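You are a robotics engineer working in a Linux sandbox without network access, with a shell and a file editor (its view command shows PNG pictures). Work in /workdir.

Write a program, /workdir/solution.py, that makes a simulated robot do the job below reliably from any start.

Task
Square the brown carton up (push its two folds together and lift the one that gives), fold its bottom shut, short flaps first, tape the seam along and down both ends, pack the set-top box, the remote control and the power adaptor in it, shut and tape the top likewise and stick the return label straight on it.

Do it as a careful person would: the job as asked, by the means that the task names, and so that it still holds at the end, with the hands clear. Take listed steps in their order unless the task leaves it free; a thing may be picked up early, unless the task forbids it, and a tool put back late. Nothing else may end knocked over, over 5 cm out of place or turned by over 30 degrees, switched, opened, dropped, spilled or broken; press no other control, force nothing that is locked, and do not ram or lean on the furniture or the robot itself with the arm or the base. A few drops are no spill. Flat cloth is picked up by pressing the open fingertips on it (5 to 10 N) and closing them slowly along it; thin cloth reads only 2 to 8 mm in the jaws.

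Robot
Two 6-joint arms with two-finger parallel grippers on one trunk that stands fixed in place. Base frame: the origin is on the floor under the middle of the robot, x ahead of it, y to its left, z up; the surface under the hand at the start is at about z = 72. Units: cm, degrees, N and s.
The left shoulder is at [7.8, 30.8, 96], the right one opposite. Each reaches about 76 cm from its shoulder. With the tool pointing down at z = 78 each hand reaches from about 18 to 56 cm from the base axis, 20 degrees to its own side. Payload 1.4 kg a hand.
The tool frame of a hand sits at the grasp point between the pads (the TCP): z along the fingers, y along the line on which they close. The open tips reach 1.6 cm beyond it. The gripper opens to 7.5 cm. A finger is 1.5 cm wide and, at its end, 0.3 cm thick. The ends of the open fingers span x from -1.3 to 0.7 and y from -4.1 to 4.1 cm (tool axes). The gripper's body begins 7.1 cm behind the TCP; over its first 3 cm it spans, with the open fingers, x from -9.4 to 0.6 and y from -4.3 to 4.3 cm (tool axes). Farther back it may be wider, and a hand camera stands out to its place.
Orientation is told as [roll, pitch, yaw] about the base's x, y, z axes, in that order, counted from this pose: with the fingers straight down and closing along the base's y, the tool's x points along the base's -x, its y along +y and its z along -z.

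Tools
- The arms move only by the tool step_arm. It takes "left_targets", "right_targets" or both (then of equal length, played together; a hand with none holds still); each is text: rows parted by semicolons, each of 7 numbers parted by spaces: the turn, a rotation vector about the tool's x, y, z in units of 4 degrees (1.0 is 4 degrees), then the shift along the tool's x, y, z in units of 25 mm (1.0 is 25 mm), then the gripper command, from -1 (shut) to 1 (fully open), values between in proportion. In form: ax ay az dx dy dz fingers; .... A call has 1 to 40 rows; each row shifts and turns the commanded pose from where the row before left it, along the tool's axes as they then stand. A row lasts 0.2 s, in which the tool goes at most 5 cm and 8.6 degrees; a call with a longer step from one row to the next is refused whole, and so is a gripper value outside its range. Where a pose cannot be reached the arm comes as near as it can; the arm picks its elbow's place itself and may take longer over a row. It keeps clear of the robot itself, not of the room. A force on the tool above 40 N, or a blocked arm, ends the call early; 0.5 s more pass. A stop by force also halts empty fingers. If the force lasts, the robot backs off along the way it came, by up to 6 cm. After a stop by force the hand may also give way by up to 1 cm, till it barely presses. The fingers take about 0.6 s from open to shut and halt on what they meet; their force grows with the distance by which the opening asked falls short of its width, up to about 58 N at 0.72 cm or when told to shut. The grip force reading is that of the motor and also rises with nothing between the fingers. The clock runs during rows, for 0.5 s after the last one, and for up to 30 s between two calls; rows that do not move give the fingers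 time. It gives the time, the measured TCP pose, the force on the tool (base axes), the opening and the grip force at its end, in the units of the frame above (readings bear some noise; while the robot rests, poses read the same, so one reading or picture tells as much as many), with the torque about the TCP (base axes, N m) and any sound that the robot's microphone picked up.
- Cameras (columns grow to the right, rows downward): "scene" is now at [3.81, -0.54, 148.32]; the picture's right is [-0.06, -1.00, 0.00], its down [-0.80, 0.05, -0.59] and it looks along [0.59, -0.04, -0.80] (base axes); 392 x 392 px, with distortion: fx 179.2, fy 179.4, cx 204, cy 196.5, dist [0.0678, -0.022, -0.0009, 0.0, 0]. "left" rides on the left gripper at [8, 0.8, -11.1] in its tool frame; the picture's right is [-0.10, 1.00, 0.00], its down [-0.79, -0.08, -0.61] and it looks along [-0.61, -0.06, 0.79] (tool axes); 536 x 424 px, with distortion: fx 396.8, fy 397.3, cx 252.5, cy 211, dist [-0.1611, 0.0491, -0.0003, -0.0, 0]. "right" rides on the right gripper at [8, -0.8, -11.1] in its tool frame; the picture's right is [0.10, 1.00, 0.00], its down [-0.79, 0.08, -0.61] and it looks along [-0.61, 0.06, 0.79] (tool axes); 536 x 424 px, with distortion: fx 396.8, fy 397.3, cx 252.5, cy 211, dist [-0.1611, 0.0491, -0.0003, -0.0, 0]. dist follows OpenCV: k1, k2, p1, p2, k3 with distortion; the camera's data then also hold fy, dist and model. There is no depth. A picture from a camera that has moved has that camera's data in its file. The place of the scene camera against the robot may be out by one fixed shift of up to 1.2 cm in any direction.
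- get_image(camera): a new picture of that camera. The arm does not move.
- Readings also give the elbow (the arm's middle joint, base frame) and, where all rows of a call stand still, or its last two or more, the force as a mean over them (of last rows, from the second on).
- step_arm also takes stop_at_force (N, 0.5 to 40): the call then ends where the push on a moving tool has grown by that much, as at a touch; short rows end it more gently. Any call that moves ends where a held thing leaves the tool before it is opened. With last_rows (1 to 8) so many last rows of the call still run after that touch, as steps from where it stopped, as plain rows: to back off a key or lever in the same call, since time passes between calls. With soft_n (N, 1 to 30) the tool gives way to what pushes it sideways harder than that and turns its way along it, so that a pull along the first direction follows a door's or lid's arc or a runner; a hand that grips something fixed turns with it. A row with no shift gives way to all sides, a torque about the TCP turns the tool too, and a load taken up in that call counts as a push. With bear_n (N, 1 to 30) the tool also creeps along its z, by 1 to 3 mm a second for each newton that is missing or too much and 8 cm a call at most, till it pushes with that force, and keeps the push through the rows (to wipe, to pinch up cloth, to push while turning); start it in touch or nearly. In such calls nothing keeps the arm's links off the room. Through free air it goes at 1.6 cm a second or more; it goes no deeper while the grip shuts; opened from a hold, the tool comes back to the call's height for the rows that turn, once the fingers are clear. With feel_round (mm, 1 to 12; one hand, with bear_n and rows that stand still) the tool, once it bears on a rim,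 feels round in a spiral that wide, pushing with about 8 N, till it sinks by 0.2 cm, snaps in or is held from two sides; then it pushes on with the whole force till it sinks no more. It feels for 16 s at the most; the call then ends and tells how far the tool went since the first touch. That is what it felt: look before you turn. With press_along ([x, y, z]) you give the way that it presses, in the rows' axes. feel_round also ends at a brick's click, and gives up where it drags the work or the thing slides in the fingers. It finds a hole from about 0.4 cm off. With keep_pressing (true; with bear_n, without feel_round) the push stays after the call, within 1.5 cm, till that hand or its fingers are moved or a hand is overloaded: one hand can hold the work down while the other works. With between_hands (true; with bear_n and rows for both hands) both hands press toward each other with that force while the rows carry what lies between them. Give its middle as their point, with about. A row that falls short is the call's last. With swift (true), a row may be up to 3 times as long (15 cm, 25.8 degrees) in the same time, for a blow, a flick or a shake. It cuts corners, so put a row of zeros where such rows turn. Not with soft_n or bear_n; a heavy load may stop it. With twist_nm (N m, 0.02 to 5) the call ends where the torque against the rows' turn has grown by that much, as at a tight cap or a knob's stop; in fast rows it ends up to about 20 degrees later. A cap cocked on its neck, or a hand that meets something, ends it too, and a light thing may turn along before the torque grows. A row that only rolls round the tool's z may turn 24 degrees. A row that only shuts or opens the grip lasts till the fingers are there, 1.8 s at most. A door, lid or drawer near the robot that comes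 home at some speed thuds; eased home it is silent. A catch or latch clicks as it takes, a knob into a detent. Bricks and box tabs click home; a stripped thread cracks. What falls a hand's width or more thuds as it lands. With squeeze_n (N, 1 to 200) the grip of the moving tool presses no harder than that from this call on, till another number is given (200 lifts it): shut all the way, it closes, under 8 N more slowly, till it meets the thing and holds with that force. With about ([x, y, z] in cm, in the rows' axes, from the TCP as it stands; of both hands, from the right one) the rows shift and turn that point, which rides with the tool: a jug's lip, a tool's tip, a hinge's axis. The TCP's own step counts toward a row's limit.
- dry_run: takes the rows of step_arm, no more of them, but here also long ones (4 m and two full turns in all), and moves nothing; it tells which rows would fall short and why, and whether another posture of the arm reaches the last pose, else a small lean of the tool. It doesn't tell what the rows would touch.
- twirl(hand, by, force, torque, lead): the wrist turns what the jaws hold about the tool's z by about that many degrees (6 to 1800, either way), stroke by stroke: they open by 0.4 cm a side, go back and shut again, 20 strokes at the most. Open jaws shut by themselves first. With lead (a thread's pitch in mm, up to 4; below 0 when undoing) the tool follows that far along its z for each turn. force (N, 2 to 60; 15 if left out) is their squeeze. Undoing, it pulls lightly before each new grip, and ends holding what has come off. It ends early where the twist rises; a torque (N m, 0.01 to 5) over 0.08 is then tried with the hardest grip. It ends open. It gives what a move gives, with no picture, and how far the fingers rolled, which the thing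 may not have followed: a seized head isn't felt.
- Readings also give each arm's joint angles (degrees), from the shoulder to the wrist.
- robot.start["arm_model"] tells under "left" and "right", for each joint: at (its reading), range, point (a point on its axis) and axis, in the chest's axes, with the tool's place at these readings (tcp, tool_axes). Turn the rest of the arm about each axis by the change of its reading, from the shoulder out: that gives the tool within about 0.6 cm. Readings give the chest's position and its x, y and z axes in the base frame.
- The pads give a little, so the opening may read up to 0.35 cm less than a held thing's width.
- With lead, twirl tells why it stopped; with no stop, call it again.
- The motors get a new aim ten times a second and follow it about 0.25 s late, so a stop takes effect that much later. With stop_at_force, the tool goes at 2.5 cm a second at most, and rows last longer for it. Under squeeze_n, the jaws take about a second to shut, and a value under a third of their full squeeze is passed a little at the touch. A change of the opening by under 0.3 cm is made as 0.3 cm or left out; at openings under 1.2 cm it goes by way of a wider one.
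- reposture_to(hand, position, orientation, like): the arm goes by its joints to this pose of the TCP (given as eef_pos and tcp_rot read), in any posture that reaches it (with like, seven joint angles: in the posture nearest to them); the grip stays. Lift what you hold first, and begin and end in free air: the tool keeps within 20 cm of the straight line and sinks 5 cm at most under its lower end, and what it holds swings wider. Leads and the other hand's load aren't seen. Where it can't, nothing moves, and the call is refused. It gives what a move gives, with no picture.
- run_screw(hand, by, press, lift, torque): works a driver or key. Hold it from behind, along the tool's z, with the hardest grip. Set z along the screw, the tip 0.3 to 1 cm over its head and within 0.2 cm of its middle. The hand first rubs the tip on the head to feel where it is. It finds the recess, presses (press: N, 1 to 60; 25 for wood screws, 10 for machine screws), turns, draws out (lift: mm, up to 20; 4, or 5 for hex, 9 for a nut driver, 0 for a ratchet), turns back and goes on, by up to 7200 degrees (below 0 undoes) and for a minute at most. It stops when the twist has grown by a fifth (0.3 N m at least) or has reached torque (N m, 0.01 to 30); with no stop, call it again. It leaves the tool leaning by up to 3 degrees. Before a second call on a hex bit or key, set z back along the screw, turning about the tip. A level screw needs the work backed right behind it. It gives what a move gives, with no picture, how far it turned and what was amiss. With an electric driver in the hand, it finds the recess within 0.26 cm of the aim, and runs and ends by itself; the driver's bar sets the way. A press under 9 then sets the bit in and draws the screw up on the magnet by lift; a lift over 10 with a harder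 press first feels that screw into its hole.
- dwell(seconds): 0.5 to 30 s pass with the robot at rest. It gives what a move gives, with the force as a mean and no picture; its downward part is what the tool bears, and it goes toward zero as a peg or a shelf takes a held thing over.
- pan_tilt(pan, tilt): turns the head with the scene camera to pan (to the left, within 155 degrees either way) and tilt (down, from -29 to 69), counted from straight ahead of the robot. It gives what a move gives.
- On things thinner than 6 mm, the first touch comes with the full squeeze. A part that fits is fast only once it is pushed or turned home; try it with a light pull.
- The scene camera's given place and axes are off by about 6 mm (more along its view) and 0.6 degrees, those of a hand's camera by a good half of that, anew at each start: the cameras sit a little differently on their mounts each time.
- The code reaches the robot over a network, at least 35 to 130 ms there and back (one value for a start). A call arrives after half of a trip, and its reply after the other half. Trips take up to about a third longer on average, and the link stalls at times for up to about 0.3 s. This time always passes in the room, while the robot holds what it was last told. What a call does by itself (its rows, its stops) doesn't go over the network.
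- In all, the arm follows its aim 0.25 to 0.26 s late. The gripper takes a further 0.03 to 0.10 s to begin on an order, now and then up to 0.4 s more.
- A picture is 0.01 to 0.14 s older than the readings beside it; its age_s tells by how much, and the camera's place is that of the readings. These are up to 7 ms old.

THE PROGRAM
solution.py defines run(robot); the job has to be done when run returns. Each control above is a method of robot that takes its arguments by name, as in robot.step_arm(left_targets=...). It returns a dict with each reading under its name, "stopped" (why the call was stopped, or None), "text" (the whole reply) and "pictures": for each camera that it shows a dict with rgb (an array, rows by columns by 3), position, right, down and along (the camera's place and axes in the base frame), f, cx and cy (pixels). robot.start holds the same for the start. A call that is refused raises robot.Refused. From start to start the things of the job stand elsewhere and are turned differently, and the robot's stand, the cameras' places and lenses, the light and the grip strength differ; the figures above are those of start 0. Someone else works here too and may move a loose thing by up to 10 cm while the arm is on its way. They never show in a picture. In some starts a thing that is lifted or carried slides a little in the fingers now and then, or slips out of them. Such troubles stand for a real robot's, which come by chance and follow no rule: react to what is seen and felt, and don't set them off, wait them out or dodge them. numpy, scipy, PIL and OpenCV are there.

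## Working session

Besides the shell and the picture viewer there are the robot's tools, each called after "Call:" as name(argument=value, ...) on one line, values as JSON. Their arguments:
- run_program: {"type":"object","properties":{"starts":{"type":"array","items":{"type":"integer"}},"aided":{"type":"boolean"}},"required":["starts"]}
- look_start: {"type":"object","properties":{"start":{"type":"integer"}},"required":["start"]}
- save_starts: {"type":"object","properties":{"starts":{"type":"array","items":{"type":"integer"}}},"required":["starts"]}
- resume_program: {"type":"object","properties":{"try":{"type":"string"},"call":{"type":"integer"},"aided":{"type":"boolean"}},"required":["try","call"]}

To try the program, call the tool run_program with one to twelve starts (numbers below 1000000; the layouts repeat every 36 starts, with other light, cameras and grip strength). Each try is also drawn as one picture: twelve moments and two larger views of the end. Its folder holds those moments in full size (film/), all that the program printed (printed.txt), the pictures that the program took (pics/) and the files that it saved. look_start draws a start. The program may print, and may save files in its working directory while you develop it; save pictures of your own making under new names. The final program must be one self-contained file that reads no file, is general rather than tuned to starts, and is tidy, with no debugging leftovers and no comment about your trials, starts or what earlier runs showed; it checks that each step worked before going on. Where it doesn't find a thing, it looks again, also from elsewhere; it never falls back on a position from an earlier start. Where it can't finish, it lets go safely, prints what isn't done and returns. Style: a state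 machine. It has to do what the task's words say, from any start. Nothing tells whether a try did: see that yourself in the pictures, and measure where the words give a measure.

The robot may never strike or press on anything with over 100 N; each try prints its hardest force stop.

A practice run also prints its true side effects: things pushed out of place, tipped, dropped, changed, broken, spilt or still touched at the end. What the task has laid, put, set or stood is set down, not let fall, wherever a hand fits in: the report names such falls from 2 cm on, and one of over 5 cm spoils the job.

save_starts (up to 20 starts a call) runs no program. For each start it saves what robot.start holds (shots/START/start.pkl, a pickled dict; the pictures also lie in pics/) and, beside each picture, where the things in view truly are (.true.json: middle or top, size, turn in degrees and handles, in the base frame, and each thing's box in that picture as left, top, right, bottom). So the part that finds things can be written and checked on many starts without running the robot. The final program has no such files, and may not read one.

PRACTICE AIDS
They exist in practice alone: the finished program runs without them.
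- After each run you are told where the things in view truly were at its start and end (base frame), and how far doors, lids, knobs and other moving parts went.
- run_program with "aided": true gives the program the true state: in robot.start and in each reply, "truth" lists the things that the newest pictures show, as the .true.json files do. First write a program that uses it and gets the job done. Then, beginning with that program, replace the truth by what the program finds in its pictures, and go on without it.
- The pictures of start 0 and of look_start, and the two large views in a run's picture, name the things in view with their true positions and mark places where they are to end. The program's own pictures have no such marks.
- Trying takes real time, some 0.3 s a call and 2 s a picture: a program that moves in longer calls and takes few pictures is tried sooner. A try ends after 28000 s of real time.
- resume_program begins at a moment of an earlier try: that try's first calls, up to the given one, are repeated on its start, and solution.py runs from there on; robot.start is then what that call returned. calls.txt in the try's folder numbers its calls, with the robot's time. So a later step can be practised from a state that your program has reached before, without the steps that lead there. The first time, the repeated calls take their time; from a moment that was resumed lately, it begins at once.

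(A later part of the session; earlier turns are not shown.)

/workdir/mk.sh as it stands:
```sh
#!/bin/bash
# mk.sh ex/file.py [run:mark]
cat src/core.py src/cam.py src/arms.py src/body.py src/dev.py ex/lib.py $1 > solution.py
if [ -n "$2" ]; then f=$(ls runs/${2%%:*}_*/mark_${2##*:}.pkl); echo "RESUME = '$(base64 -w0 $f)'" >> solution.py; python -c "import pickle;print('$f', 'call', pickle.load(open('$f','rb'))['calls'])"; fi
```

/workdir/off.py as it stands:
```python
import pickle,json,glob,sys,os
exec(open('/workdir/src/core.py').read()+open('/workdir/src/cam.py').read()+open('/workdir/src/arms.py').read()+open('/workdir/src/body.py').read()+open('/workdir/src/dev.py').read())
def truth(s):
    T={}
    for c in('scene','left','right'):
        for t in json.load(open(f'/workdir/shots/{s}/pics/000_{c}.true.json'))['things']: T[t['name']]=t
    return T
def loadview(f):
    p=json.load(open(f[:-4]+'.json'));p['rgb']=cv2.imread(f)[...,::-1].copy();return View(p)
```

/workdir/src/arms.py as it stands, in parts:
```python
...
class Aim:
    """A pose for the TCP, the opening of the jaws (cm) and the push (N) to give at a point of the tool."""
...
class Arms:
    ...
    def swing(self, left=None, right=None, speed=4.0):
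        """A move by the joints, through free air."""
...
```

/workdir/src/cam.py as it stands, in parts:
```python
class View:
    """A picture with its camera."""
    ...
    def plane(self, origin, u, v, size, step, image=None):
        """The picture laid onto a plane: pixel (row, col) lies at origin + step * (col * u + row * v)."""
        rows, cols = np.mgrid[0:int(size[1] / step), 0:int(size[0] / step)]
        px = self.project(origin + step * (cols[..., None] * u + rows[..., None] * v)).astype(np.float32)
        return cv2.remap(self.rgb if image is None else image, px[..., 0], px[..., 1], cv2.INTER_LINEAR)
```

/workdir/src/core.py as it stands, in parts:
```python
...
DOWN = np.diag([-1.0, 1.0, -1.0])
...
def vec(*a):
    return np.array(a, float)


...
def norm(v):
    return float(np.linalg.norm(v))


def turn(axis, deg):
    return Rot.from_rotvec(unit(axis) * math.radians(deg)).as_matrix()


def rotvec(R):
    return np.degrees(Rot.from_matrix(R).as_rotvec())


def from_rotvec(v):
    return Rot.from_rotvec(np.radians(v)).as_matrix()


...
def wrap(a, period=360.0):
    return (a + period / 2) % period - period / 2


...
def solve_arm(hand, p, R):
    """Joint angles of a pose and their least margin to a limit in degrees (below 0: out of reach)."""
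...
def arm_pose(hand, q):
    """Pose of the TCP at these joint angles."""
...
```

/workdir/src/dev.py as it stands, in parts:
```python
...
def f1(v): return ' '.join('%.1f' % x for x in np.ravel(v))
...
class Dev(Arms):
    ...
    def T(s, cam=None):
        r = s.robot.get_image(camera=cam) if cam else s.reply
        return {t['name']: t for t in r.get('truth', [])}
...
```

Call:
run_program(starts=[14,8,28], aided=true)

```text
start 14: the program ran to its end; ended at 218 s after 82 calls; force stops 0; side effects: none; picture: runs/037_start14/film.png
truly, at the start (base frame, cm): brown carton middle [41.0, -13.4, 72.2], turned -88.0 degrees; set-top box middle [30.5, 11.8, 73.4], turned 117.0 degrees; brown carton inside top [36.8, -13.5, 79.8], turned -88.0 degrees; remote control middle [44.9, 20.1, 73.0], turned 17.0 degrees; power adaptor middle [47.5, 6.9, 73.5], turned 150.0 degrees; return label middle [62.3, 10.9, 79.5], turned -73.0 degrees; brown carton front bottom flap middle [32.3, -13.7, 72.2], turned to 0.0 degrees (shut 90.0, open 0.0); brown carton left bottom flap middle [32.6, -10.2, 72.8], turned to 0.0 degrees (shut 90.0, open 0.0); brown carton left wall middle [40.8, -9.9, 72.8], turned to 2.0 degrees (shut 90.0, open 0.0); brown carton back bottom flap middle [32.9, -28.7, 73.1], turned to 0.0 degrees (shut 90.0, open 0.0); brown carton back wall middle [41.6, -28.4, 73.1], turned to 178.0 degrees (shut 90.0, open 0.0); brown carton front top flap middle [49.6, -13.0, 72.2], turned to 0.0 degrees (shut 90.0, open 0.0); brown carton left top flap middle [49.1, -9.5, 72.8], turned to 0.0 degrees (shut 90.0, open 0.0); brown carton back top flap middle [50.2, -28.0, 73.1], turned to 0.0 degrees (shut 90.0, open 0.0); blue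 tape gun middle [51.7, -46.1, 74.9], turned -2.0 degrees; label feeder middle [65.4, 11.8, 75.7], turned -73.0 degrees
truly, at the end (base frame, cm): set-top box middle [30.5, 11.8, 73.4], turned 117.0 degrees; brown carton inside top [36.8, -13.5, 79.8], turned -88.0 degrees; remote control middle [44.7, 20.6, 73.0], turned 17.0 degrees; power adaptor middle [47.5, 6.9, 73.5], turned 150.0 degrees; return label middle [62.3, 10.9, 79.5], turned -73.0 degrees; label feeder middle [65.4, 11.8, 75.7], turned -73.0 degrees; brown carton right bottom flap middle [33.5, -32.2, 72.4], turned to -0.0 degrees (shut 90.0, open 0.0); brown carton back bottom flap middle [32.9, -28.7, 73.1], turned to 0.0 degrees (shut 90.0, open 0.0); brown carton right wall middle [41.7, -31.9, 72.4], turned to 2.0 degrees (shut 90.0, open 0.0); brown carton back wall middle [41.6, -28.4, 73.1], turned to 178.0 degrees (shut 90.0, open 0.0); brown carton left top flap middle [49.1, -9.5, 72.8], turned to 0.0 degrees (shut 90.0, open 0.0); brown carton left wall middle [40.8, -9.9, 72.8], turned to 2.0 degrees (shut 90.0, open 0.0); blue tape gun middle [51.7, -46.1, 74.9], turned -2.0 degrees; brown carton left bottom flap middle [32.6, -10.2, 72.8], turned to 0.0 degrees (shut 90.0, open 0.0); brown carton right top flap middle [49.9, -31.5, 72.4], turned to -0.0 degrees (shut 90.0, open 0.0); brown carton front top flap middle [49.6, -13.0, 72.2], turned to 0.0 degrees (shut 90.0, open 0.0)
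truly, parts that move: brown carton front bottom flap turns from 90 (shut) to 0 (open) degrees: 0 at the start, 0 to 0 on the way, 0 at the end; brown carton left bottom flap turns from 90 (shut) to 0 (open) degrees: 0 at the start, 0 to 0 on the way, 0 at the end; brown carton left wall turns from 90 (shut) to 0 (open) degrees: 2 at the start, 2 to 2 on the way, 2 at the end; brown carton back bottom flap turns from 90 (shut) to 0 (open) degrees: 0 at the start, 0 to 0 on the way, 0 at the end; brown carton back wall turns from 90 (shut) to 0 (open) degrees: 178 at the start, 178 to 178 on the way, 178 at the end; brown carton front top flap turns from 90 (shut) to 0 (open) degrees: 0 at the start, 0 to 0 on the way, 0 at the end; brown carton left top flap turns from 90 (shut) to 0 (open) degrees: 0 at the start, 0 to 0 on the way, 0 at the end; brown carton back top flap turns from 90 (shut) to 0 (open) degrees: 0 at the start, 0 to 0 on the way, 0 at the end
(array([55.77, 11.22, 97.45]), array([[-0.79, -0.28,  0.54],
       [-0.51,  0.8 , -0.33],
       [-0.34, -0.54, -0.77]]), [14.0, 31.6, 0.0, 74.2, 36.1, 79.1, 44.0], {'name': 'remote control', 'centre': [55.9, 11.3, 96.3], 'size': [13.5, 3.8, 2.0], 'yaw': 32.0, 'tilt': 39, 'foot_top_z': [92.3, 100.3]}, array([ 36.3 ,  -2.6 ,  -8.76,  -4.9 ,  14.75, 109.13]), array([14.45, 30.34, 73.65, 35.06, 79.6 , 44.73])) dict_keys(['stopped', 'text', 't', 'left_eef_pos', 'left_tcp_rot', 'left_force', 'left_ft_torque', 'left_opening', 'left_finger_force', 'left_joint angles', 'left_elbow', 'right_eef_pos', 'right_tcp_rot', 'right_force', 'right_ft_torque', 'right_opening', 'right_finger_force', 'right_joint angles', 'right_elbow', "left joints allow a turn about the tool's z of", 'chest position', 'chest axes', 'head pan, tilt',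 'truth', 'pictures'])

start 8: the program ran to its end; ended at 227 s after 87 calls; force stops 0; side effects: none; picture: runs/037_start8/film.png
truly, at the start (base frame, cm): set-top box middle [31.4, 1.3, 73.4], turned -86.0 degrees; brown carton inside top [35.2, -21.5, 79.8], turned -94.0 degrees; remote control middle [48.5, 10.9, 73.0], turned 14.0 degrees; power adaptor middle [45.9, -3.7, 73.5], turned -127.0 degrees; return label middle [58.6, -1.3, 79.5], turned -113.0 degrees; brown carton front bottom flap middle [30.8, -21.2, 72.2], turned to 0.0 degrees (shut 90.0, open 0.0); brown carton left bottom flap middle [31.4, -17.7, 72.8], turned to 0.0 degrees (shut 90.0, open 0.0); brown carton back bottom flap middle [29.9, -36.2, 73.1], turned to 0.0 degrees (shut 90.0, open 0.0); brown carton left wall middle [39.6, -18.2, 72.8], turned to 2.0 degrees (shut 90.0, open 0.0); brown carton back wall middle [38.5, -36.7, 73.1], turned to 178.0 degrees (shut 90.0, open 0.0); brown carton left top flap middle [47.9, -18.7, 72.8], turned to 0.0 degrees (shut 90.0, open 0.0); brown carton front top flap middle [48.0, -22.3, 72.2], turned to 0.0 degrees (shut 90.0, open 0.0); brown carton back top flap middle [47.1, -37.2, 73.1], turned to 0.0 degrees (shut 90.0, open 0.0)
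truly, at the end (base frame, cm): set-top box middle [31.4, 1.3, 73.4], turned -86.0 degrees; brown carton inside top [35.2, -21.5, 79.8], turned -94.0 degrees; remote control middle [47.5, 10.9, 73.0], turned 13.0 degrees; power adaptor middle [45.9, -3.7, 73.5], turned -127.0 degrees; return label middle [58.6, -1.3, 79.5], turned -113.0 degrees; label feeder middle [61.7, -2.6, 75.7], turned -113.0 degrees; brown carton back bottom flap middle [29.9, -36.2, 73.1], turned to 0.0 degrees (shut 90.0, open 0.0); brown carton back wall middle [38.5, -36.7, 73.1], turned to 178.0 degrees (shut 90.0, open 0.0); brown carton back top flap middle [47.1, -37.2, 73.1], turned to 0.0 degrees (shut 90.0, open 0.0); brown carton left top flap middle [47.9, -18.7, 72.8], turned to 0.0 degrees (shut 90.0, open 0.0); brown carton left wall middle [39.6, -18.2, 72.8], turned to 2.0 degrees (shut 90.0, open 0.0); brown carton front bottom flap middle [30.8, -21.2, 72.2], turned to 0.0 degrees (shut 90.0, open 0.0); blue tape gun middle [51.2, -55.6, 74.9], turned 24.0 degrees; brown carton left bottom flap middle [31.4, -17.7, 72.8], turned to 0.0 degrees (shut 90.0, open 0.0); brown carton front top flap middle [48.0, -22.3, 72.2], turned to 0.0 degrees (shut 90.0, open 0.0)
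truly, parts that move: brown carton front bottom flap turns from 90 (shut) to 0 (open) degrees: 0 at the start, 0 to 0 on the way, 0 at the end; brown carton left bottom flap turns from 90 (shut) to 0 (open) degrees: 0 at the start, 0 to 0 on the way, 0 at the end; brown carton back bottom flap turns from 90 (shut) to 0 (open) degrees: 0 at the start, 0 to 0 on the way, 0 at the end; brown carton left wall turns from 90 (shut) to 0 (open) degrees: 2 at the start, 2 to 2 on the way, 2 at the end; brown carton back wall turns from 90 (shut) to 0 (open) degrees: 178 at the start, 178 to 178 on the way, 178 at the end; brown carton left top flap turns from 90 (shut) to 0 (open) degrees: 0 at the start, 0 to 0 on the way, 0 at the end; brown carton front top flap turns from 90 (shut) to 0 (open) degrees: 0 at the start, 0 to 0 on the way, 0 at the end; brown carton back top flap turns from 90 (shut) to 0 (open) degrees: 0 at the start, 0 to 0 on the way, 0 at the end
(array([55.87, 10.92, 97.77]), array([[-0.79, -0.27,  0.55],
       [-0.5 ,  0.8 , -0.33],
       [-0.35, -0.54, -0.77]]), [14.4, 31.6, 0.0, 73.5, 36.3, 79.4, 44.0], {'name': 'remote control', 'centre': [56.0, 9.7, 95.5], 'size': [13.5, 3.8, 2.0], 'yaw': 32.0, 'tilt': 39, 'foot_top_z': [91.3, 99.6]}, array([ 36.3 ,  -2.6 ,  -8.76,  -4.9 ,  14.75, 109.13]), array([14.27, 30.03, 73.7 , 34.99, 79.47, 44.68])) dict_keys(['stopped', 'text', 't', 'left_eef_pos', 'left_tcp_rot', 'left_force', 'left_ft_torque', 'left_opening', 'left_finger_force', 'left_joint angles', 'left_elbow', 'right_eef_pos', 'right_tcp_rot', 'right_force', 'right_ft_torque', 'right_opening', 'right_finger_force', 'right_joint angles', 'right_elbow', "left joints allow a turn about the tool's z of", 'chest position', 'chest axes', 'head pan, tilt',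 'truth', 'pictures'])

start 28: the program ran to its end; ended at 228 s after 87 calls; force stops 0; side effects: none; picture: runs/037_start28/film.png
truly, at the start (base frame, cm): brown carton middle [37.8, -25.1, 72.2], turned -77.0 degrees; set-top box middle [34.1, 3.4, 73.4], turned -62.0 degrees; brown carton inside top [33.7, -26.0, 79.8], turned -77.0 degrees; remote control middle [48.4, 7.6, 73.0], turned 176.0 degrees; power adaptor middle [46.2, -0.8, 73.5], turned -65.0 degrees; return label middle [59.4, -6.5, 79.5], turned -73.0 degrees; brown carton back bottom flap middle [32.7, -41.6, 73.1], turned to 0.0 degrees (shut 90.0, open 0.0); brown carton front bottom flap middle [29.4, -27.0, 72.2], turned to 0.0 degrees (shut 90.0, open 0.0); brown carton left bottom flap middle [29.0, -23.5, 72.8], turned to 0.0 degrees (shut 90.0, open 0.0); brown carton back wall middle [41.1, -39.7, 73.1], turned to 178.0 degrees (shut 90.0, open 0.0); brown carton left wall middle [37.0, -21.6, 72.8], turned to 2.0 degrees (shut 90.0, open 0.0); brown carton back top flap middle [49.6, -37.8, 73.1], turned to 0.0 degrees (shut 90.0, open 0.0); brown carton front top flap middle [46.2, -23.2, 72.2], turned to 0.0 degrees (shut 90.0, open 0.0); brown carton left top flap middle [45.1, -19.8, 72.8], turned to 0.0 degrees (shut 90.0, open 0.0); blue tape gun middle [53.7, -62.5, 74.9], turned 12.0 degrees
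truly, at the end (base frame, cm): set-top box middle [34.1, 3.4, 73.4], turned -62.0 degrees; brown carton inside top [33.7, -26.0, 79.8], turned -77.0 degrees; remote control middle [47.0, 7.6, 73.0], turned 175.0 degrees; power adaptor middle [46.2, -0.8, 73.5], turned -65.0 degrees; return label middle [59.4, -6.5, 79.5], turned -73.0 degrees; label feeder middle [62.6, -5.5, 75.7], turned -73.0 degrees; brown carton back bottom flap middle [32.7, -41.6, 73.1], turned to 0.0 degrees (shut 90.0, open 0.0); brown carton back wall middle [41.1, -39.7, 73.1], turned to 178.0 degrees (shut 90.0, open 0.0); brown carton left top flap middle [45.1, -19.8, 72.8], turned to 0.0 degrees (shut 90.0, open 0.0); brown carton front bottom flap middle [29.4, -27.0, 72.2], turned to 0.0 degrees (shut 90.0, open 0.0); brown carton left bottom flap middle [29.0, -23.5, 72.8], turned to 0.0 degrees (shut 90.0, open 0.0); brown carton front top flap middle [46.2, -23.2, 72.2], turned to 0.0 degrees (shut 90.0, open 0.0); brown carton back top flap middle [49.6, -37.8, 73.1], turned to 0.0 degrees (shut 90.0, open 0.0); brown carton left wall middle [37.0, -21.6, 72.8], turned to 2.0 degrees (shut 90.0, open 0.0); blue tape gun middle [53.7, -62.5, 74.9], turned 12.0 degrees
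truly, parts that move: brown carton back bottom flap turns from 90 (shut) to 0 (open) degrees: 0 at the start, 0 to 0 on the way, 0 at the end; brown carton front bottom flap turns from 90 (shut) to 0 (open) degrees: 0 at the start, 0 to 0 on the way, 0 at the end; brown carton left bottom flap turns from 90 (shut) to 0 (open) degrees: 0 at the start, 0 to 0 on the way, 0 at the end; brown carton back wall turns from 90 (shut) to 0 (open) degrees: 178 at the start, 178 to 178 on the way, 178 at the end; brown carton left wall turns from 90 (shut) to 0 (open) degrees: 2 at the start, 2 to 2 on the way, 2 at the end; brown carton back top flap turns from 90 (shut) to 0 (open) degrees: 0 at the start, 0 to 0 on the way, 0 at the end; brown carton front top flap turns from 90 (shut) to 0 (open) degrees: 0 at the start, 0 to 0 on the way, 0 at the end; brown carton left top flap turns from 90 (shut) to 0 (open) degrees: 0 at the start, 0 to 0 on the way, 0 at the end
(array([55.09, 11.  , 97.37]), array([[-0.79, -0.27,  0.54],
       [-0.5 ,  0.8 , -0.33],
       [-0.34, -0.54, -0.77]]), [14.5, 30.0, 0.0, 76.9, 34.7, 79.1, 44.1], {'name': 'remote control', 'centre': [55.6, 9.8, 95.7], 'size': [13.5, 3.8, 2.0], 'yaw': -144.0, 'tilt': 44, 'foot_top_z': [91.1, 100.3]}, array([ 36.3 ,  -2.6 ,  -8.76,  -4.9 ,  14.75, 109.13]), array([14.49, 29.12, 75.35, 34.18, 79.22, 44.63])) dict_keys(['stopped', 'text', 't', 'left_eef_pos', 'left_tcp_rot', 'left_force', 'left_ft_torque', 'left_opening', 'left_finger_force', 'left_joint angles', 'left_elbow', 'right_eef_pos', 'right_tcp_rot', 'right_force', 'right_ft_torque', 'right_opening', 'right_finger_force', 'right_joint angles', 'right_elbow', "left joints allow a turn about the tool's z of", 'chest position', 'chest axes', 'head pan, tilt',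 'truth', 'pictures'])
```

```bash
cd /workdir; cat > kfit.py <<'E'
from off import *
from scipy.optimize import least_squares
def gravq(q):
    # rough gravity torque shapes: d(height)/dq of elbow, wrist, hand
    def h(q):
        p,R=arm_pose('left',q); q1,q2,q4,q5=q[:4]
        e=(turn(Y,q2)@vec(0,0,26.4))[2]; w=e+(turn(Y,q2+q4)@vec(-6,0,24.5))[2]
        return vec(e,w,(p+R@vec(-3,0,-10))[2])
    return np.array([(h(q+0.01*e)-h(q))/0.01*57.3 for e in np.eye(6)])
for s in (14,8,28):
    D=pickle.load(open(f'runs/037_start{s}/k.pkl','rb'))
    Q=np.array([solve_arm('left',d[0],d[1])[0] for d in D]); J=np.array([[d[2][i] for i in (0,1,3,4,5,6)] for d in D])
    C=np.array([d[3]['centre'] for d in D]); sg=np.sign([d[4] for d in D]); G=np.array([gravq(q) for q in Q])
    P=np.array([d[0] for d in D]);Rr=np.array([d[1] for d in D])
    def model(x,mode):
        out=[]
        for q,g,b in zip(Q,G,sg):
            dq=np.zeros(6)
            if 'o' in mode: dq=dq+x[3:9]
            if 'g' in mode: dq=dq-x[9:15]*(g@vec(.5,.6,1))/30
            if 'b' in mode: dq=dq+x[15:21]*b
            if 's' in mode: dq=dq-x[21:27]*np.tanh(g[:,2]/1.0)
            p,R=arm_pose('left',q+dq); out.append(p+R@x[:3])
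        return np.array(out)
    for mode in ('','o','og','ob','os','ogbs'):
        r=least_squares(lambda x:np.r_[(model(x,mode)-C).ravel(),0.02*x[3:]],np.zeros(27),loss='soft_l1',f_scale=.3); e=model(r.x,mode)-C
        print(s,mode.ljust(5),'rms',np.sqrt((e**2).mean(0)),'max %.2f'%np.linalg.norm(e,axis=1).max(),'off',r.x[:3],*[k+str(r.x[3+6*i:9+6*i]) for i,k in enumerate('ogbs') if k in mode])
E
python kfit.py
```

```text
14       rms [0.22 0.49 0.44] max 1.42 off [0.23 0.08 0.97]
14 o     rms [0.17 0.26 0.16] max 0.66 off [-0.12  0.06  0.83] o[-0.95  1.27 -1.32  2.23 -2.29 -0.  ]
14 og    rms [0.13 0.26 0.14] max 0.71 off [-0.1   0.08  0.89] o[-0.94  1.52 -2.13  2.02 -2.29 -0.  ] g[ 0.   -0.14  0.49  2.18  0.54 -2.61]
14 ob    rms [0.15 0.22 0.14] max 0.66 off [-0.08  0.09  0.79] o[-0.86  1.41 -1.54  2.37 -2.12 -0.  ] b[-0.22 -0.07  0.02 -0.1  -0.11  0.32]
14 os    rms [0.15 0.26 0.16] max 0.66 off [-0.1   0.06  0.83] o[-0.95  0.64 -0.68  1.95 -2.25 -0.  ] s[-0.    0.64 -0.68  0.38 -0.13  0.07]
14 ogbs  rms [0.12 0.22 0.12] max 0.64 off [-0.07  0.11  0.81] o[-0.85  0.83 -1.22  2.01 -2.09  0.  ] g[ 0.   -0.14  0.66  1.45  2.94 -1.05] b[-0.22 -0.03  0.04  0.02 -0.16  0.22] s[ 0.    0.83 -1.22  0.05 -0.4  -0.33]
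8       rms [0.23 0.31 0.53] max 1.71 off [0.79 0.02 1.97]
8 o     rms [0.2 0.3 0.5] max 1.65 off [0.56 0.04 1.85] o[ 0.11  0.36 -0.13  0.44 -0.07  0.  ]
8 og    rms [0.2  0.29 0.49] max 1.61 off [0.6  0.05 2.04] o[ 0.1  -1.18  0.28 -0.15 -0.08  0.  ] g[-0.    0.41  0.05  1.93  2.24  3.33]
8 ob    rms [0.2  0.29 0.5 ] max 1.62 off [0.56 0.06 1.91] o[ 0.15  0.13  0.03  0.4  -0.   -0.  ] b[-0.03  0.1  -0.05 -0.12 -0.18  0.24]
8 os    rms [0.2  0.29 0.5 ] max 1.65 off [0.58 0.04 1.85] o[ 0.12  0.19 -0.09  0.28 -0.02 -0.  ] s[-0.    0.19 -0.09  0.22 -0.11  0.17]
8 ogbs  rms [0.2  0.27 0.49] max 1.64 off [0.63 0.04 2.08] o[ 0.13 -0.73  0.18 -0.29  0.05 -0.  ] g[ 0.    0.45  0.1   1.3  -0.15 -0.15] b[-0.03  0.02 -0.03 -0.09 -0.28  0.06] s[-0.   -0.73  0.18  0.12  0.11  1.24]
28       rms [0.25 0.34 0.46] max 1.56 off [ 0.57 -0.1   1.77]
28 o     rms [0.23 0.3  0.43] max 1.60 off [ 0.61 -0.    1.73] o[ 0.51 -0.36  0.7  -1.15  0.71 -0.  ]
28 og    rms [0.23 0.3  0.39] max 1.49 off [ 0.66 -0.02  2.  ] o[ 0.45 -2.8   1.95 -1.85  0.6  -0.  ] g[-0.    0.66 -0.26  0.87  5.42  0.36]
28 ob    rms [0.23 0.29 0.41] max 1.59 off [ 0.61 -0.03  1.77] o[ 0.45 -0.62  1.02 -1.46  0.62 -0.  ] b[ 0.11  0.15 -0.04  0.02  0.05 -0.32]
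28 os    rms [0.23 0.3  0.43] max 1.61 off [0.57 0.02 1.74] o[ 0.52 -0.2   0.37 -1.1   0.62 -0.  ] s[-0.   -0.2   0.37  0.06  0.25 -1.82]
28 ogbs  rms [0.22 0.28 0.39] max 1.51 off [ 0.64 -0.03  2.  ] o[ 0.42 -1.31  1.02 -1.85  0.54  0.  ] g[ 0.    0.58 -0.33 -0.16  1.21  0.77] b[ 0.12  0.06 -0.03 -0.06  0.04 -0.32] s[-0.   -1.31  1.02  0.29  0.43 -0.2 ]
```

```bash
cd /workdir; python - <<'E'
from off import *
import matplotlib; matplotlib.use('Agg'); import matplotlib.pyplot as plt
fig,ax=plt.subplots(2,3,figsize=(15,6))
for i,s in enumerate((14,8,28)):
    D=pickle.load(open(f'runs/037_start{s}/k.pkl','rb'))
    E=np.array([d[1].T@(d[3]['centre']-d[0]) for d in D]); ax[0,i].plot(E); ax[0,i].grid()
    A=np.array([(wrap(d[3]['yaw']-math.degrees(math.atan2(d[1][1,0],d[1][0,0])),180), d[3]['tilt']-math.degrees(math.acos(-d[1][2,2]))) for d in D]); ax[1,i].plot(A); ax[1,i].set_ylim(-12,12); ax[1,i].grid()
plt.tight_layout();plt.savefig('v/a.png',dpi=70)
E
```

```text
Traceback (most recent call last):
  File "<stdin>", line 2, in <module>
ModuleNotFoundError: No module named 'matplotlib'
```

View /workdir/v/a.png

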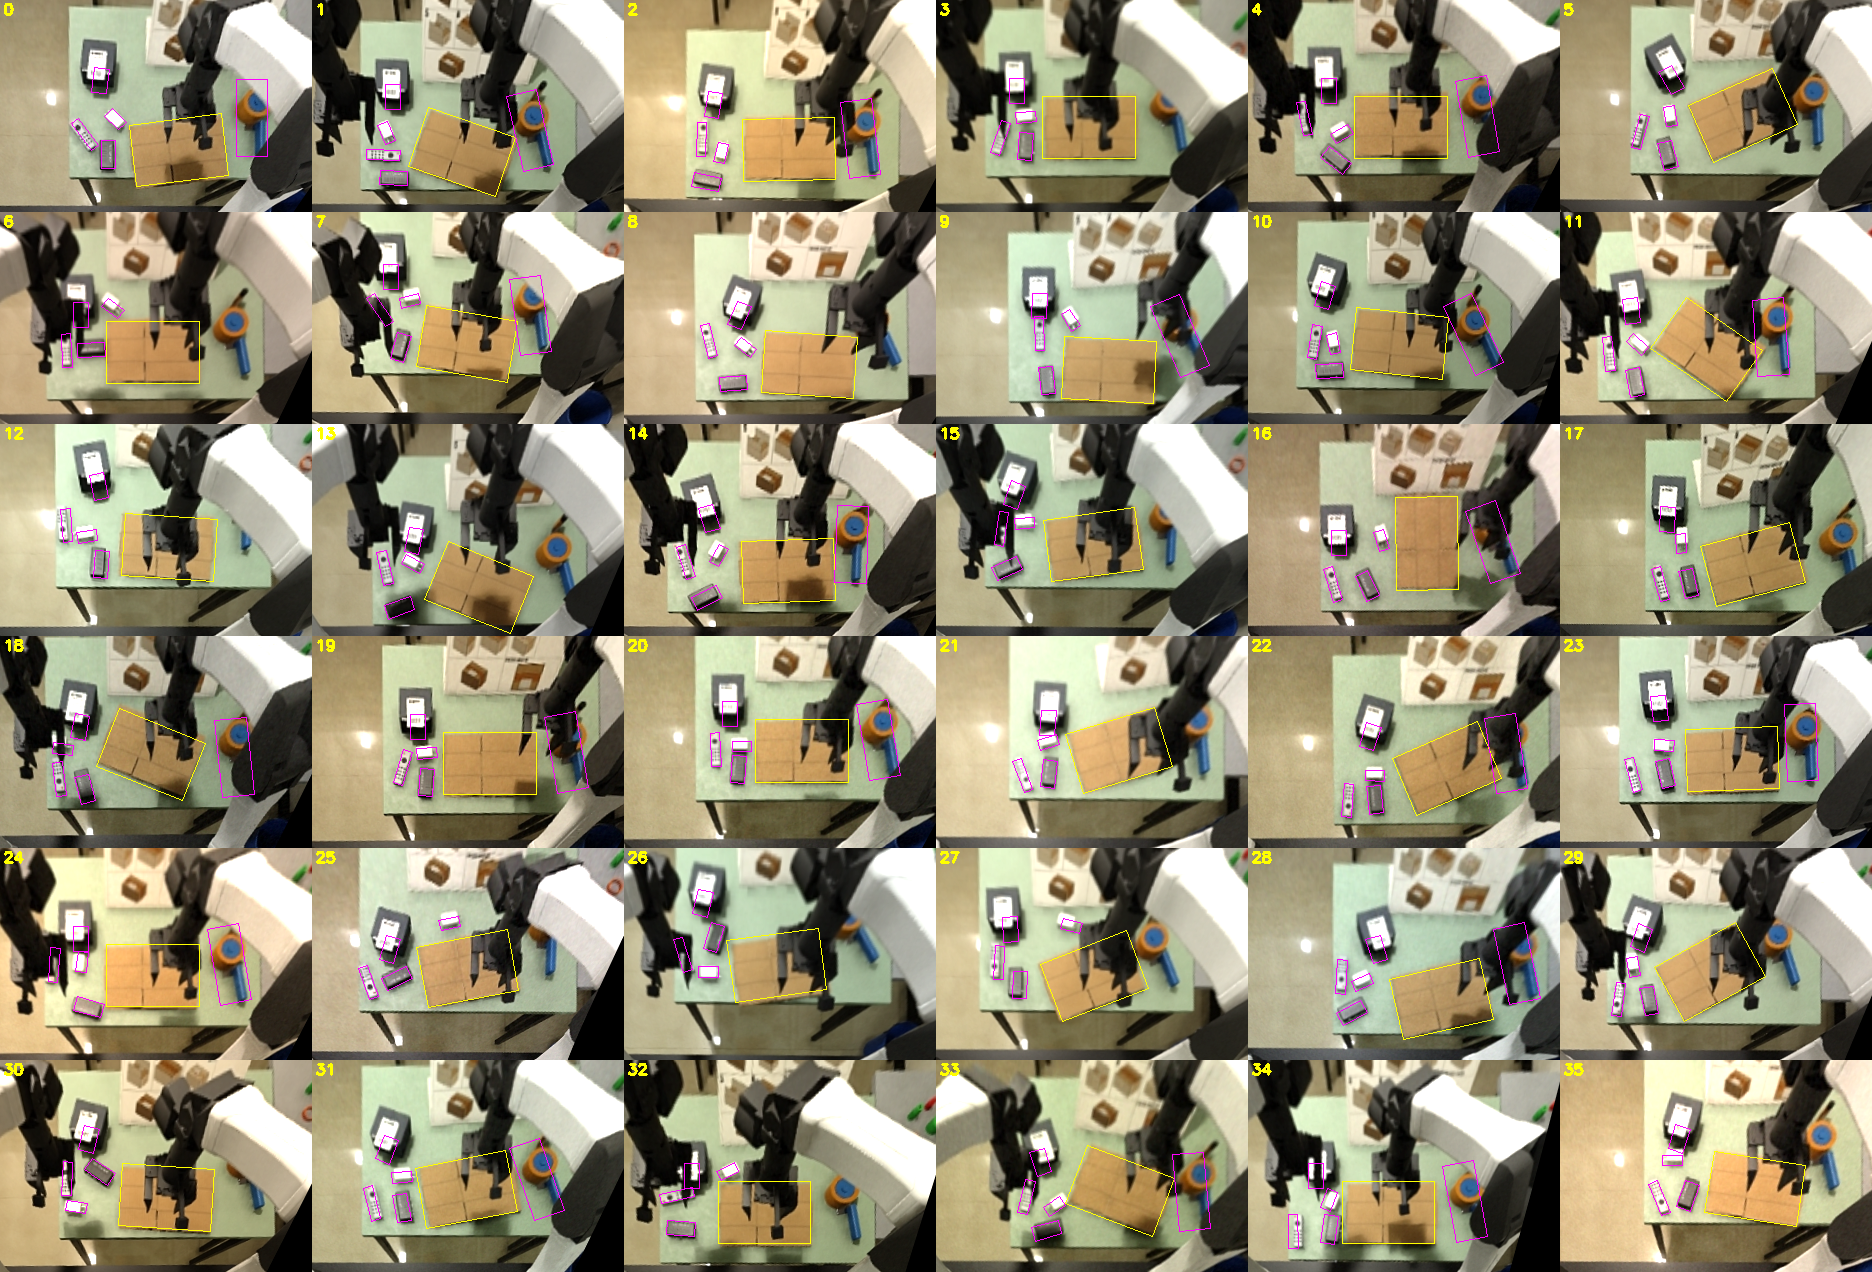

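```bash
cd /workdir; python - <<'E'
from off import *
for i,s in enumerate((14,8,28)):
    D=pickle.load(open(f'runs/037_start{s}/k.pkl','rb'))
    E=np.array([d[1].T@(d[3]['centre']-d[0]) for d in D])
    print(s,'z',f1(E[::3,2])); print('  x',f1(E[::3,0])); print('  y',f1(E[::3,1]))
    A=np.array([(wrap(d[3]['yaw']-math.degrees(math.atan2(d[1][1,0],d[1][0,0])),180), d[3]['tilt']-math.degrees(math.acos(-d[1][2,2]))) for d in D]); print('  ang',np.median(A,0),np.percentile(abs(A),80,axis=0))
E
```

```text
14 z 1.1 1.3 1.1 0.5 0.5 1.1 1.1 1.0 0.5 0.9 1.0 1.1 1.3 1.6 0.5 1.3 0.8 1.5 1.4 0.8 1.4 0.5 0.7 0.9
  x 0.2 0.4 0.1 -0.1 -0.1 0.4 0.4 0.4 -0.4 0.6 1.1 -0.6 0.5 0.6 0.5 0.1 0.2 0.5 0.3 0.1 0.4 -0.1 0.1 0.2
  y -0.3 -0.2 -0.4 0.1 -0.4 -0.5 -0.2 0.9 0.2 0.0 0.3 0.8 -0.3 -0.4 -0.1 -0.3 -0.1 0.2 0.0 -0.0 -0.3 0.2 -0.1 0.6
  ang [-0.2 -0.3] [2.2  1.73]
8 z 0.6 1.2 1.2 1.1 1.7 1.5 1.5 1.9 1.8 2.0 2.0 2.3 2.1 2.0 2.1 2.2 2.2 2.2 2.3 2.2 2.2 2.2 2.2 2.2
  x -0.2 0.2 0.0 0.1 0.2 0.5 0.5 0.7 0.3 0.7 1.0 0.4 0.7 0.7 0.8 1.1 1.2 1.1 1.2 1.2 1.0 1.1 1.3 1.3
  y -0.2 0.0 -0.2 0.1 0.0 -0.2 0.1 0.3 0.2 -0.1 0.1 0.4 0.1 -0.2 -0.1 -0.1 0.0 0.1 0.1 0.0 -0.2 0.1 0.0 0.2
  ang [-0.6   0.51] [1.3  1.37]
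28 z 0.7 0.8 0.8 1.0 1.8 1.4 1.2 1.6 1.8 1.8 1.9 2.0 2.0 1.6 2.4 1.9 2.0 1.8 2.1 2.0 1.7 2.2 2.0 2.0
  x 1.0 0.1 0.1 0.7 0.1 0.2 0.2 0.7 0.8 0.4 0.3 0.8 0.6 0.3 0.2 0.7 0.6 0.6 0.6 0.6 0.4 0.9 0.7 0.8
  y -0.5 0.1 0.2 0.1 0.5 0.2 0.2 -0.5 -0.0 -0.2 -0.4 -0.1 0.1 0.0 -0.2 0.0 -0.0 -0.1 -0.2 -0.1 -0.2 -0.3 0.0 -0.2
  ang [0.8 3. ] [3.82 4.94]
```

```bash
cd /workdir; sed -i "s/D=pickle.load(open(f'runs\/037_start{s}\/k.pkl','rb'))/D=pickle.load(open(f'runs\/037_start{s}\/k.pkl','rb'))[0 if s==14 else 33:]/; s/('','o','og','ob','os','ogbs')/('','o','ob')/" kfit.py; python kfit.py; python - <<'E'
from off import *
D=pickle.load(open(f'runs/037_start14/k.pkl','rb'))
print(np.array([solve_arm('left',d[0],d[1])[0]-[d[2][i] for i in (0,1,3,4,5,6)] for d in D])[:4])
E
```

```text
14       rms [0.22 0.49 0.44] max 1.42 off [0.23 0.08 0.97]
14 o     rms [0.17 0.26 0.16] max 0.66 off [-0.12  0.06  0.83] o[-0.95  1.27 -1.32  2.23 -2.29 -0.  ]
14 ob    rms [0.15 0.22 0.14] max 0.66 off [-0.08  0.09  0.79] o[-0.86  1.41 -1.54  2.37 -2.12 -0.  ] b[-0.22 -0.07  0.02 -0.1  -0.11  0.32]
8       rms [0.16 0.21 0.24] max 0.92 off [1.05 0.05 2.2 ]
8 o     rms [0.15 0.17 0.19] max 0.63 off [0.89 0.02 2.09] o[ 0.03  0.35 -0.14  0.4  -0.06  0.  ]
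8 ob    rms [0.13 0.15 0.19] max 0.57 off [0.91 0.05 2.11] o[ 0.08  0.28 -0.14  0.37  0.05  0.  ] b[-0.12 -0.   -0.04 -0.11 -0.21 -0.17]
28       rms [0.16 0.23 0.25] max 0.74 off [ 0.63 -0.11  2.04]
28 o     rms [0.12 0.19 0.19] max 0.58 off [0.62 0.   2.  ] o[ 0.36 -0.55  1.08 -1.45  0.36  0.  ]
28 ob    rms [0.11 0.19 0.17] max 0.55 off [ 0.6  -0.03  2.  ] o[ 0.32 -0.67  1.29 -1.65  0.3   0.  ] b[ 0.08  0.05 -0.06  0.04  0.14  0.01]
[[ 0.07 -0.03 -0.08  0.1   0.11  0.01]
 [ 0.03  0.09 -0.03  0.06 -0.04 -0.04]
 [-0.02  0.02  0.02 -0.01 -0.03 -0.01]
 [ 0.02 -0.09  0.09 -0.07  0.08  0.05]]
```

```bash
cd /workdir; cat > tab.py <<'E'
from off import *
rows=[]
for s in range(36):
    v=View(pickle.load(open(f'shots/{s}/start.pkl','rb'))['pictures']['scene']);T=truth(s)
    st=0.5;im=v.plane(vec(110,50,72),-Y,-X,(140,100),st).astype(np.float32)+3
    g=np.log(im[...,1])-0.5*np.log(im[...,0])-0.5*np.log(im[...,2]); rg=np.log(im[...,1]/im[...,0])
    t=T['brown carton inside'];y=math.radians(t['yaw']);u=vec(math.cos(y),math.sin(y));w=vec(-u[1],u[0]);c=np.array(t['top'][:2])+4.2*w+7.5*u
    b=im.sum(2); ok=b>150; thr=np.percentile(rg[ok],80)-0.06
    m=cv2.morphologyEx(((rg>thr)&ok&(g>np.percentile(g[ok&(rg>thr)],50)-.06)).astype(np.uint8),cv2.MORPH_OPEN,np.ones((5,5)))
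    r=np.where(m.sum(1)>20)[0];cc=np.where(m.sum(0)>12)[0]
    front,left=110-r.max()*st,50-cc.min()*st
    L=T['return label']; f=turn(Z,L['yaw']+90)@X; F=L['centre']+3.2*f
    G=T.get('blue tape gun')
    print('%2d front %.0f left %.0f right %.0f | flat %3.0f %3.0f %4.0f | feeder %.0f %3.0f %4.0f | gun %s | rel feeder %.0f %.0f'%(s,front,left,50-cc.max()*st,*c,t['yaw'],F[0],F[1],L['yaw'],'%.0f %.0f %.0f (%.0f %.0f)'%(*G['centre'][:2],G['yaw'],G['centre'][0]-front,G['centre'][1]-left) if G else '-',F[0]-front,F[1]-left), ' '.join('%.0f,%.0f'%tuple(T[n]['centre'][:2]) if n in T else '-' for n in('set-top box','remote control','power adaptor')))
E
python tab.py
```

```text
 0 front 29 left 18 right -64 | flat  40 -27  -83 | feeder 71   4  -96 | gun 53 -56 0 (24 -73) | rel feeder 42 -13 38,1 46,11 52,-1
 1 front 24 left 26 right -60 | flat  39 -15 -109 | feeder 64  13  -91 | gun 48 -42 13 (23 -68) | rel feeder 40 -13 29,12 38,16 47,15
 2 front 20 left 20 right -65 | flat  40 -21  -89 | feeder 61   9  -99 | gun 45 -50 7 (24 -70) | rel feeder 41 -12 27,12 44,14 39,6
 3 front 30 left 26 right -89 | flat  49 -16  -90 | feeder 67  13  -90 | gun - | rel feeder 38 -13 42,9 45,19 53,9
 4 front 30 left 27 right -88 | flat  49 -16  -90 | feeder 67  13  -90 | gun 53 -47 10 (23 -74) | rel feeder 36 -14 36,10 53,22 46,7
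 5 front 30 left 17 right -68 | flat  54 -28  -66 | feeder 71   2  -61 | gun - | rel feeder 40 -15 38,2 47,13 54,1
 6 front 26 left 26 right -60 | flat  44 -16  -90 | feeder 62  13  -90 | gun - | rel feeder 36 -14 45,8 44,18 61,-0
 7 front 36 left 50 right -90 | flat  47 -17 -100 | feeder 77  13  -89 | gun 59 -42 8 (23 -92) | rel feeder 42 -37 46,10 61,18 64,6
 8 front 25 left 17 right -68 | flat  39 -29  -94 | feeder 62  -3 -113 | gun - | rel feeder 37 -20 31,1 48,11 46,-4
 9 front 24 left 16 right -70 | flat  37 -24  -93 | feeder 66   4  -91 | gun 50 -52 23 (26 -69) | rel feeder 41 -13 33,1 52,4 57,-9
10 front 30 left 26 right -60 | flat  47 -16  -96 | feeder 70  13 -108 | gun 51 -45 25 (22 -71) | rel feeder 40 -12 36,12 48,18 47,11
11 front 25 left 30 right -57 | flat  45 -14 -125 | feeder 64  17  -82 | gun 50 -39 4 (25 -70) | rel feeder 39 -14 32,15 43,26 47,14
12 front 34 left 23 right -88 | flat  51 -23  -94 | feeder 78   6  -79 | gun - | rel feeder 44 -17 44,4 59,18 55,10
13 front 20 left 21 right -64 | flat  34 -22 -112 | feeder 56   4 -101 | gun - | rel feeder 36 -17 26,10 42,16 44,5
14 front 25 left 28 right -59 | flat  41 -21  -88 | feeder 65  12  -73 | gun 52 -46 -2 (27 -74) | rel feeder 40 -16 30,12 45,20 48,7
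15 front 34 left 26 right -89 | flat  52 -18  -82 | feeder 75  13 -110 | gun - | rel feeder 40 -13 42,16 58,19 60,10
16 front 26 left 16 right -70 | flat  52 -27    1 | feeder 56   9  -90 | gun 53 -53 19 (27 -70) | rel feeder 30 -8 35,-3 36,11 54,-8
17 front 26 left 11 right -76 | flat  44 -32  -75 | feeder 65   2  -93 | gun - | rel feeder 40 -9 36,-6 36,5 52,-3
18 front 32 left 27 right -88 | flat  52 -15 -112 | feeder 67  12 -101 | gun 51 -49 6 (20 -76) | rel feeder 35 -15 39,11 43,21 55,20
19 front 30 left 17 right -70 | flat  49 -26  -90 | feeder 67   3  -90 | gun 53 -57 10 (24 -74) | rel feeder 38 -14 42,-1 47,8 53,-1
20 front 34 left 17 right -70 | flat  54 -26  -90 | feeder 72   3  -90 | gun 58 -57 10 (24 -74) | rel feeder 38 -14 46,-1 54,8 56,-2
21 front 34 left 16 right -70 | flat  54 -28  -73 | feeder 68   0  -93 | gun - | rel feeder 34 -15 45,-0 44,10 57,0
22 front 25 left 11 right -76 | flat  47 -35  -67 | feeder 63  -5 -108 | gun 53 -58 9 (28 -69) | rel feeder 38 -16 34,-6 34,5 44,-6
23 front 34 left 22 right -65 | flat  51 -24  -88 | feeder 74   5  -84 | gun 58 -52 2 (24 -73) | rel feeder 40 -16 45,3 44,16 56,3
24 front 29 left 27 right -86 | flat  49 -16  -90 | feeder 67  13  -90 | gun 53 -47 10 (24 -74) | rel feeder 38 -14 36,9 53,23 54,12
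25 front 34 left 26 right -89 | flat  52 -17  -79 | feeder 63  13 -106 | gun - | rel feeder 28 -13 48,11 46,22 70,-10
26 front 38 left 25 right -90 | flat  53 -16  -82 | feeder 81  13 -103 | gun - | rel feeder 43 -12 64,9 57,21 50,11
27 front 10 left 50 right -90 | flat  49 -18  -69 | feeder 70  15  -87 | gun - | rel feeder 60 -35 45,12 54,20 69,-9
28 front 26 left 12 right -75 | flat  39 -32  -77 | feeder 62  -6  -73 | gun 54 -62 12 (28 -74) | rel feeder 37 -17 34,3 48,8 46,-1
29 front 30 left 26 right -59 | flat  50 -15  -61 | feeder 67  11 -111 | gun - | rel feeder 37 -15 39,9 39,22 52,16
30 front 29 left 22 right -64 | flat  45 -22  -94 | feeder 71   9 -105 | gun - | rel feeder 42 -13 55,5 52,18 41,14
31 front 30 left 25 right -90 | flat  48 -17  -79 | feeder 67  14 -110 | gun 52 -45 19 (22 -70) | rel feeder 37 -11 41,9 43,21 53,9
32 front 19 left 30 right -56 | flat  39 -11  -90 | feeder 57  18  -90 | gun - | rel feeder 38 -13 33,22 46,24 55,4
33 front 10 left 50 right -90 | flat  48 -29 -111 | feeder 62   4  -72 | gun 47 -57 5 (37 -107) | rel feeder 52 -46 32,1 45,9 42,-2
34 front 20 left 29 right -45 | flat  39 -11  -90 | feeder 57  18  -90 | gun 43 -42 10 (23 -71) | rel feeder 37 -11 32,12 31,27 44,13
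35 front 34 left 12 right -76 | flat  48 -33  -99 | feeder 71  -4 -107 | gun - | rel feeder 37 -15 46,-6 45,5 60,-0
```

```bash
cd /workdir; cat > ex/k2.py <<'E'
def run(robot):
    d = Dev(robot); d.swing(Aim((30, 42, 97), DOWN), Aim((30, -45, 97), DOWN)); rng = np.random.default_rng(1); out = []
    while len(out) < 700:
        h = 'left' if len(out) % 2 else 'right'
        p = rng.uniform((18, -30, 73), (44, 30, 98)); R = from_rotvec(rng.normal(0, 28, 3)) @ turn(Y, -15) @ DOWN
        q, m = solve_arm(h, p, R)
        if m < 4: continue
        p0, R0 = d.sent[h]
        row = ' '.join('%.5f' % v for v in (*rotvec(R0.T @ R) / 4, *R0.T @ (p - p0) / 2.5, 1))
        try: txt = robot.dry_run(**{h + '_targets': row})['text']
        except robot.Refused as e: txt = 'REF ' + str(e)
        out.append((h, p, R, txt))
    pickle.dump(out, open('k.pkl', 'wb'))
E
./mk.sh ex/k2.py
```

```text
(no output)
```

Call:
run_program(starts=[14])

```text
start 14: the program ran to its end; ended at 37 s after 701 calls; force stops 0; side effects: none; picture: runs/038_start14/film.png
truly, at the start (base frame, cm): brown carton middle [41.0, -13.4, 72.2], turned -88.0 degrees; set-top box middle [30.5, 11.8, 73.4], turned 117.0 degrees; brown carton inside top [36.8, -13.5, 79.8], turned -88.0 degrees; remote control middle [44.9, 20.1, 73.0], turned 17.0 degrees; power adaptor middle [47.5, 6.9, 73.5], turned 150.0 degrees; return label middle [62.3, 10.9, 79.5], turned -73.0 degrees; brown carton front bottom flap middle [32.3, -13.7, 72.2], turned to 0.0 degrees (shut 90.0, open 0.0); brown carton left bottom flap middle [32.6, -10.2, 72.8], turned to 0.0 degrees (shut 90.0, open 0.0); brown carton left wall middle [40.8, -9.9, 72.8], turned to 2.0 degrees (shut 90.0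, open 0.0); brown carton back bottom flap middle [32.9, -28.7, 73.1], turned to 0.0 degrees (shut 90.0, open 0.0); brown carton back wall middle [41.6, -28.4, 73.1], turned to 178.0 degrees (shut 90.0, open 0.0); brown carton front top flap middle [49.6, -13.0, 72.2], turned to 0.0 degrees (shut 90.0, open 0.0); brown carton left top flap middle [49.1, -9.5, 72.8], turned to 0.0 degrees (shut 90.0, open 0.0); brown carton back top flap middle [50.2, -28.0, 73.1], turned to 0.0 degrees (shut 90.0, open 0.0); blue tape gun middle [51.7, -46.1, 74.9], turned -2.0 degrees; label feeder middle [65.4, 11.8, 75.7], turned -73.0 degrees
truly, at the end (base frame, cm): brown carton middle [41.0, -13.4, 72.2], turned -88.0 degrees; set-top box middle [30.5, 11.8, 73.4], turned 117.0 degrees; brown carton inside top [36.8, -13.5, 79.8], turned -88.0 degrees; remote control middle [44.9, 20.1, 73.0], turned 17.0 degrees; power adaptor middle [47.5, 6.9, 73.5], turned 150.0 degrees; return label middle [62.3, 10.9, 79.5], turned -73.0 degrees; brown carton right bottom flap middle [33.5, -32.2, 72.4], turned to -0.0 degrees (shut 90.0, open 0.0); brown carton back bottom flap middle [32.9, -28.7, 73.1], turned to 0.0 degrees (shut 90.0, open 0.0); brown carton right wall middle [41.7, -31.9, 72.4], turned to 2.0 degrees (shut 90.0, open 0.0); brown carton back wall middle [41.6, -28.4, 73.1], turned to 178.0 degrees (shut 90.0, open 0.0); blue tape gun middle [51.7, -46.1, 74.9], turned -2.0 degrees; brown carton right top flap middle [49.9, -31.5, 72.4], turned to -0.0 degrees (shut 90.0, open 0.0); brown carton back top flap middle [50.2, -28.0, 73.1], turned to 0.0 degrees (shut 90.0, open 0.0); brown carton front bottom flap middle [32.3, -13.7, 72.2], turned to 0.0 degrees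 (shut 90.0, open 0.0); brown carton left bottom flap middle [32.6, -10.2, 72.8], turned to 0.0 degrees (shut 90.0, open 0.0); brown carton left wall middle [40.8, -9.9, 72.8], turned to 2.0 degrees (shut 90.0, open 0.0)
truly, parts that move: brown carton front bottom flap turns from 90 (shut) to 0 (open) degrees: 0 at the start, 0 to 0 on the way, 0 at the end; brown carton left bottom flap turns from 90 (shut) to 0 (open) degrees: 0 at the start, 0 to 0 on the way, 0 at the end; brown carton left wall turns from 90 (shut) to 0 (open) degrees: 2 at the start, 2 to 2 on the way, 2 at the end; brown carton back bottom flap turns from 90 (shut) to 0 (open) degrees: 0 at the start, 0 to 0 on the way, 0 at the end; brown carton back wall turns from 90 (shut) to 0 (open) degrees: 178 at the start, 178 to 178 on the way, 178 at the end; brown carton front top flap turns from 90 (shut) to 0 (open) degrees: 0 at the start, 0 to 0 on the way, 0 at the end; brown carton left top flap turns from 90 (shut) to 0 (open) degrees: 0 at the start, 0 to 0 on the way, 0 at the end; brown carton back top flap turns from 90 (shut) to 0 (open) degrees: 0 at the start, 0 to 0 on the way, 0 at the end
```

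```bash
cd /workdir; python - <<'E'
import pickle,re,collections,glob
D=pickle.load(open(sorted(glob.glob('runs/*/k.pkl'))[-1],'rb'))
C=collections.Counter(re.sub(r'-?[\d.]+','#',d[3])[:330] for d in D)
for k,n in C.most_common(9): print(n,k)
E
```

```text
579 every row is in reach
39 right hand would fall short: row # (row #: the arm would meet the robot's body; short by # cm and # degrees; no clear posture reaches the last pose from here; it does with the tool turned by [#, #, #] degrees about the base axes)
37 left hand would fall short: row # (row #: the arm would meet the robot's body; short by # cm and # degrees; no clear posture reaches the last pose from here; it does with the tool turned by [#, #, #] degrees about the base axes)
22 left hand would fall short: row # (row #: the arm would meet the robot's body; short by # cm and # degrees; no clear posture reaches the last pose from here)
13 right hand would fall short: row # (row #: the arm would meet the robot's body; short by # cm and # degrees; no clear posture reaches the last pose from here)
6 right hand would fall short: row # (row #: the arm would meet the robot's body; short by # cm and # degrees; another posture of the arm reaches the last pose)
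4 left hand would fall short: row # (row #: the arm would meet the robot's body; short by # cm and # degrees; another posture of the arm reaches the last pose)
```

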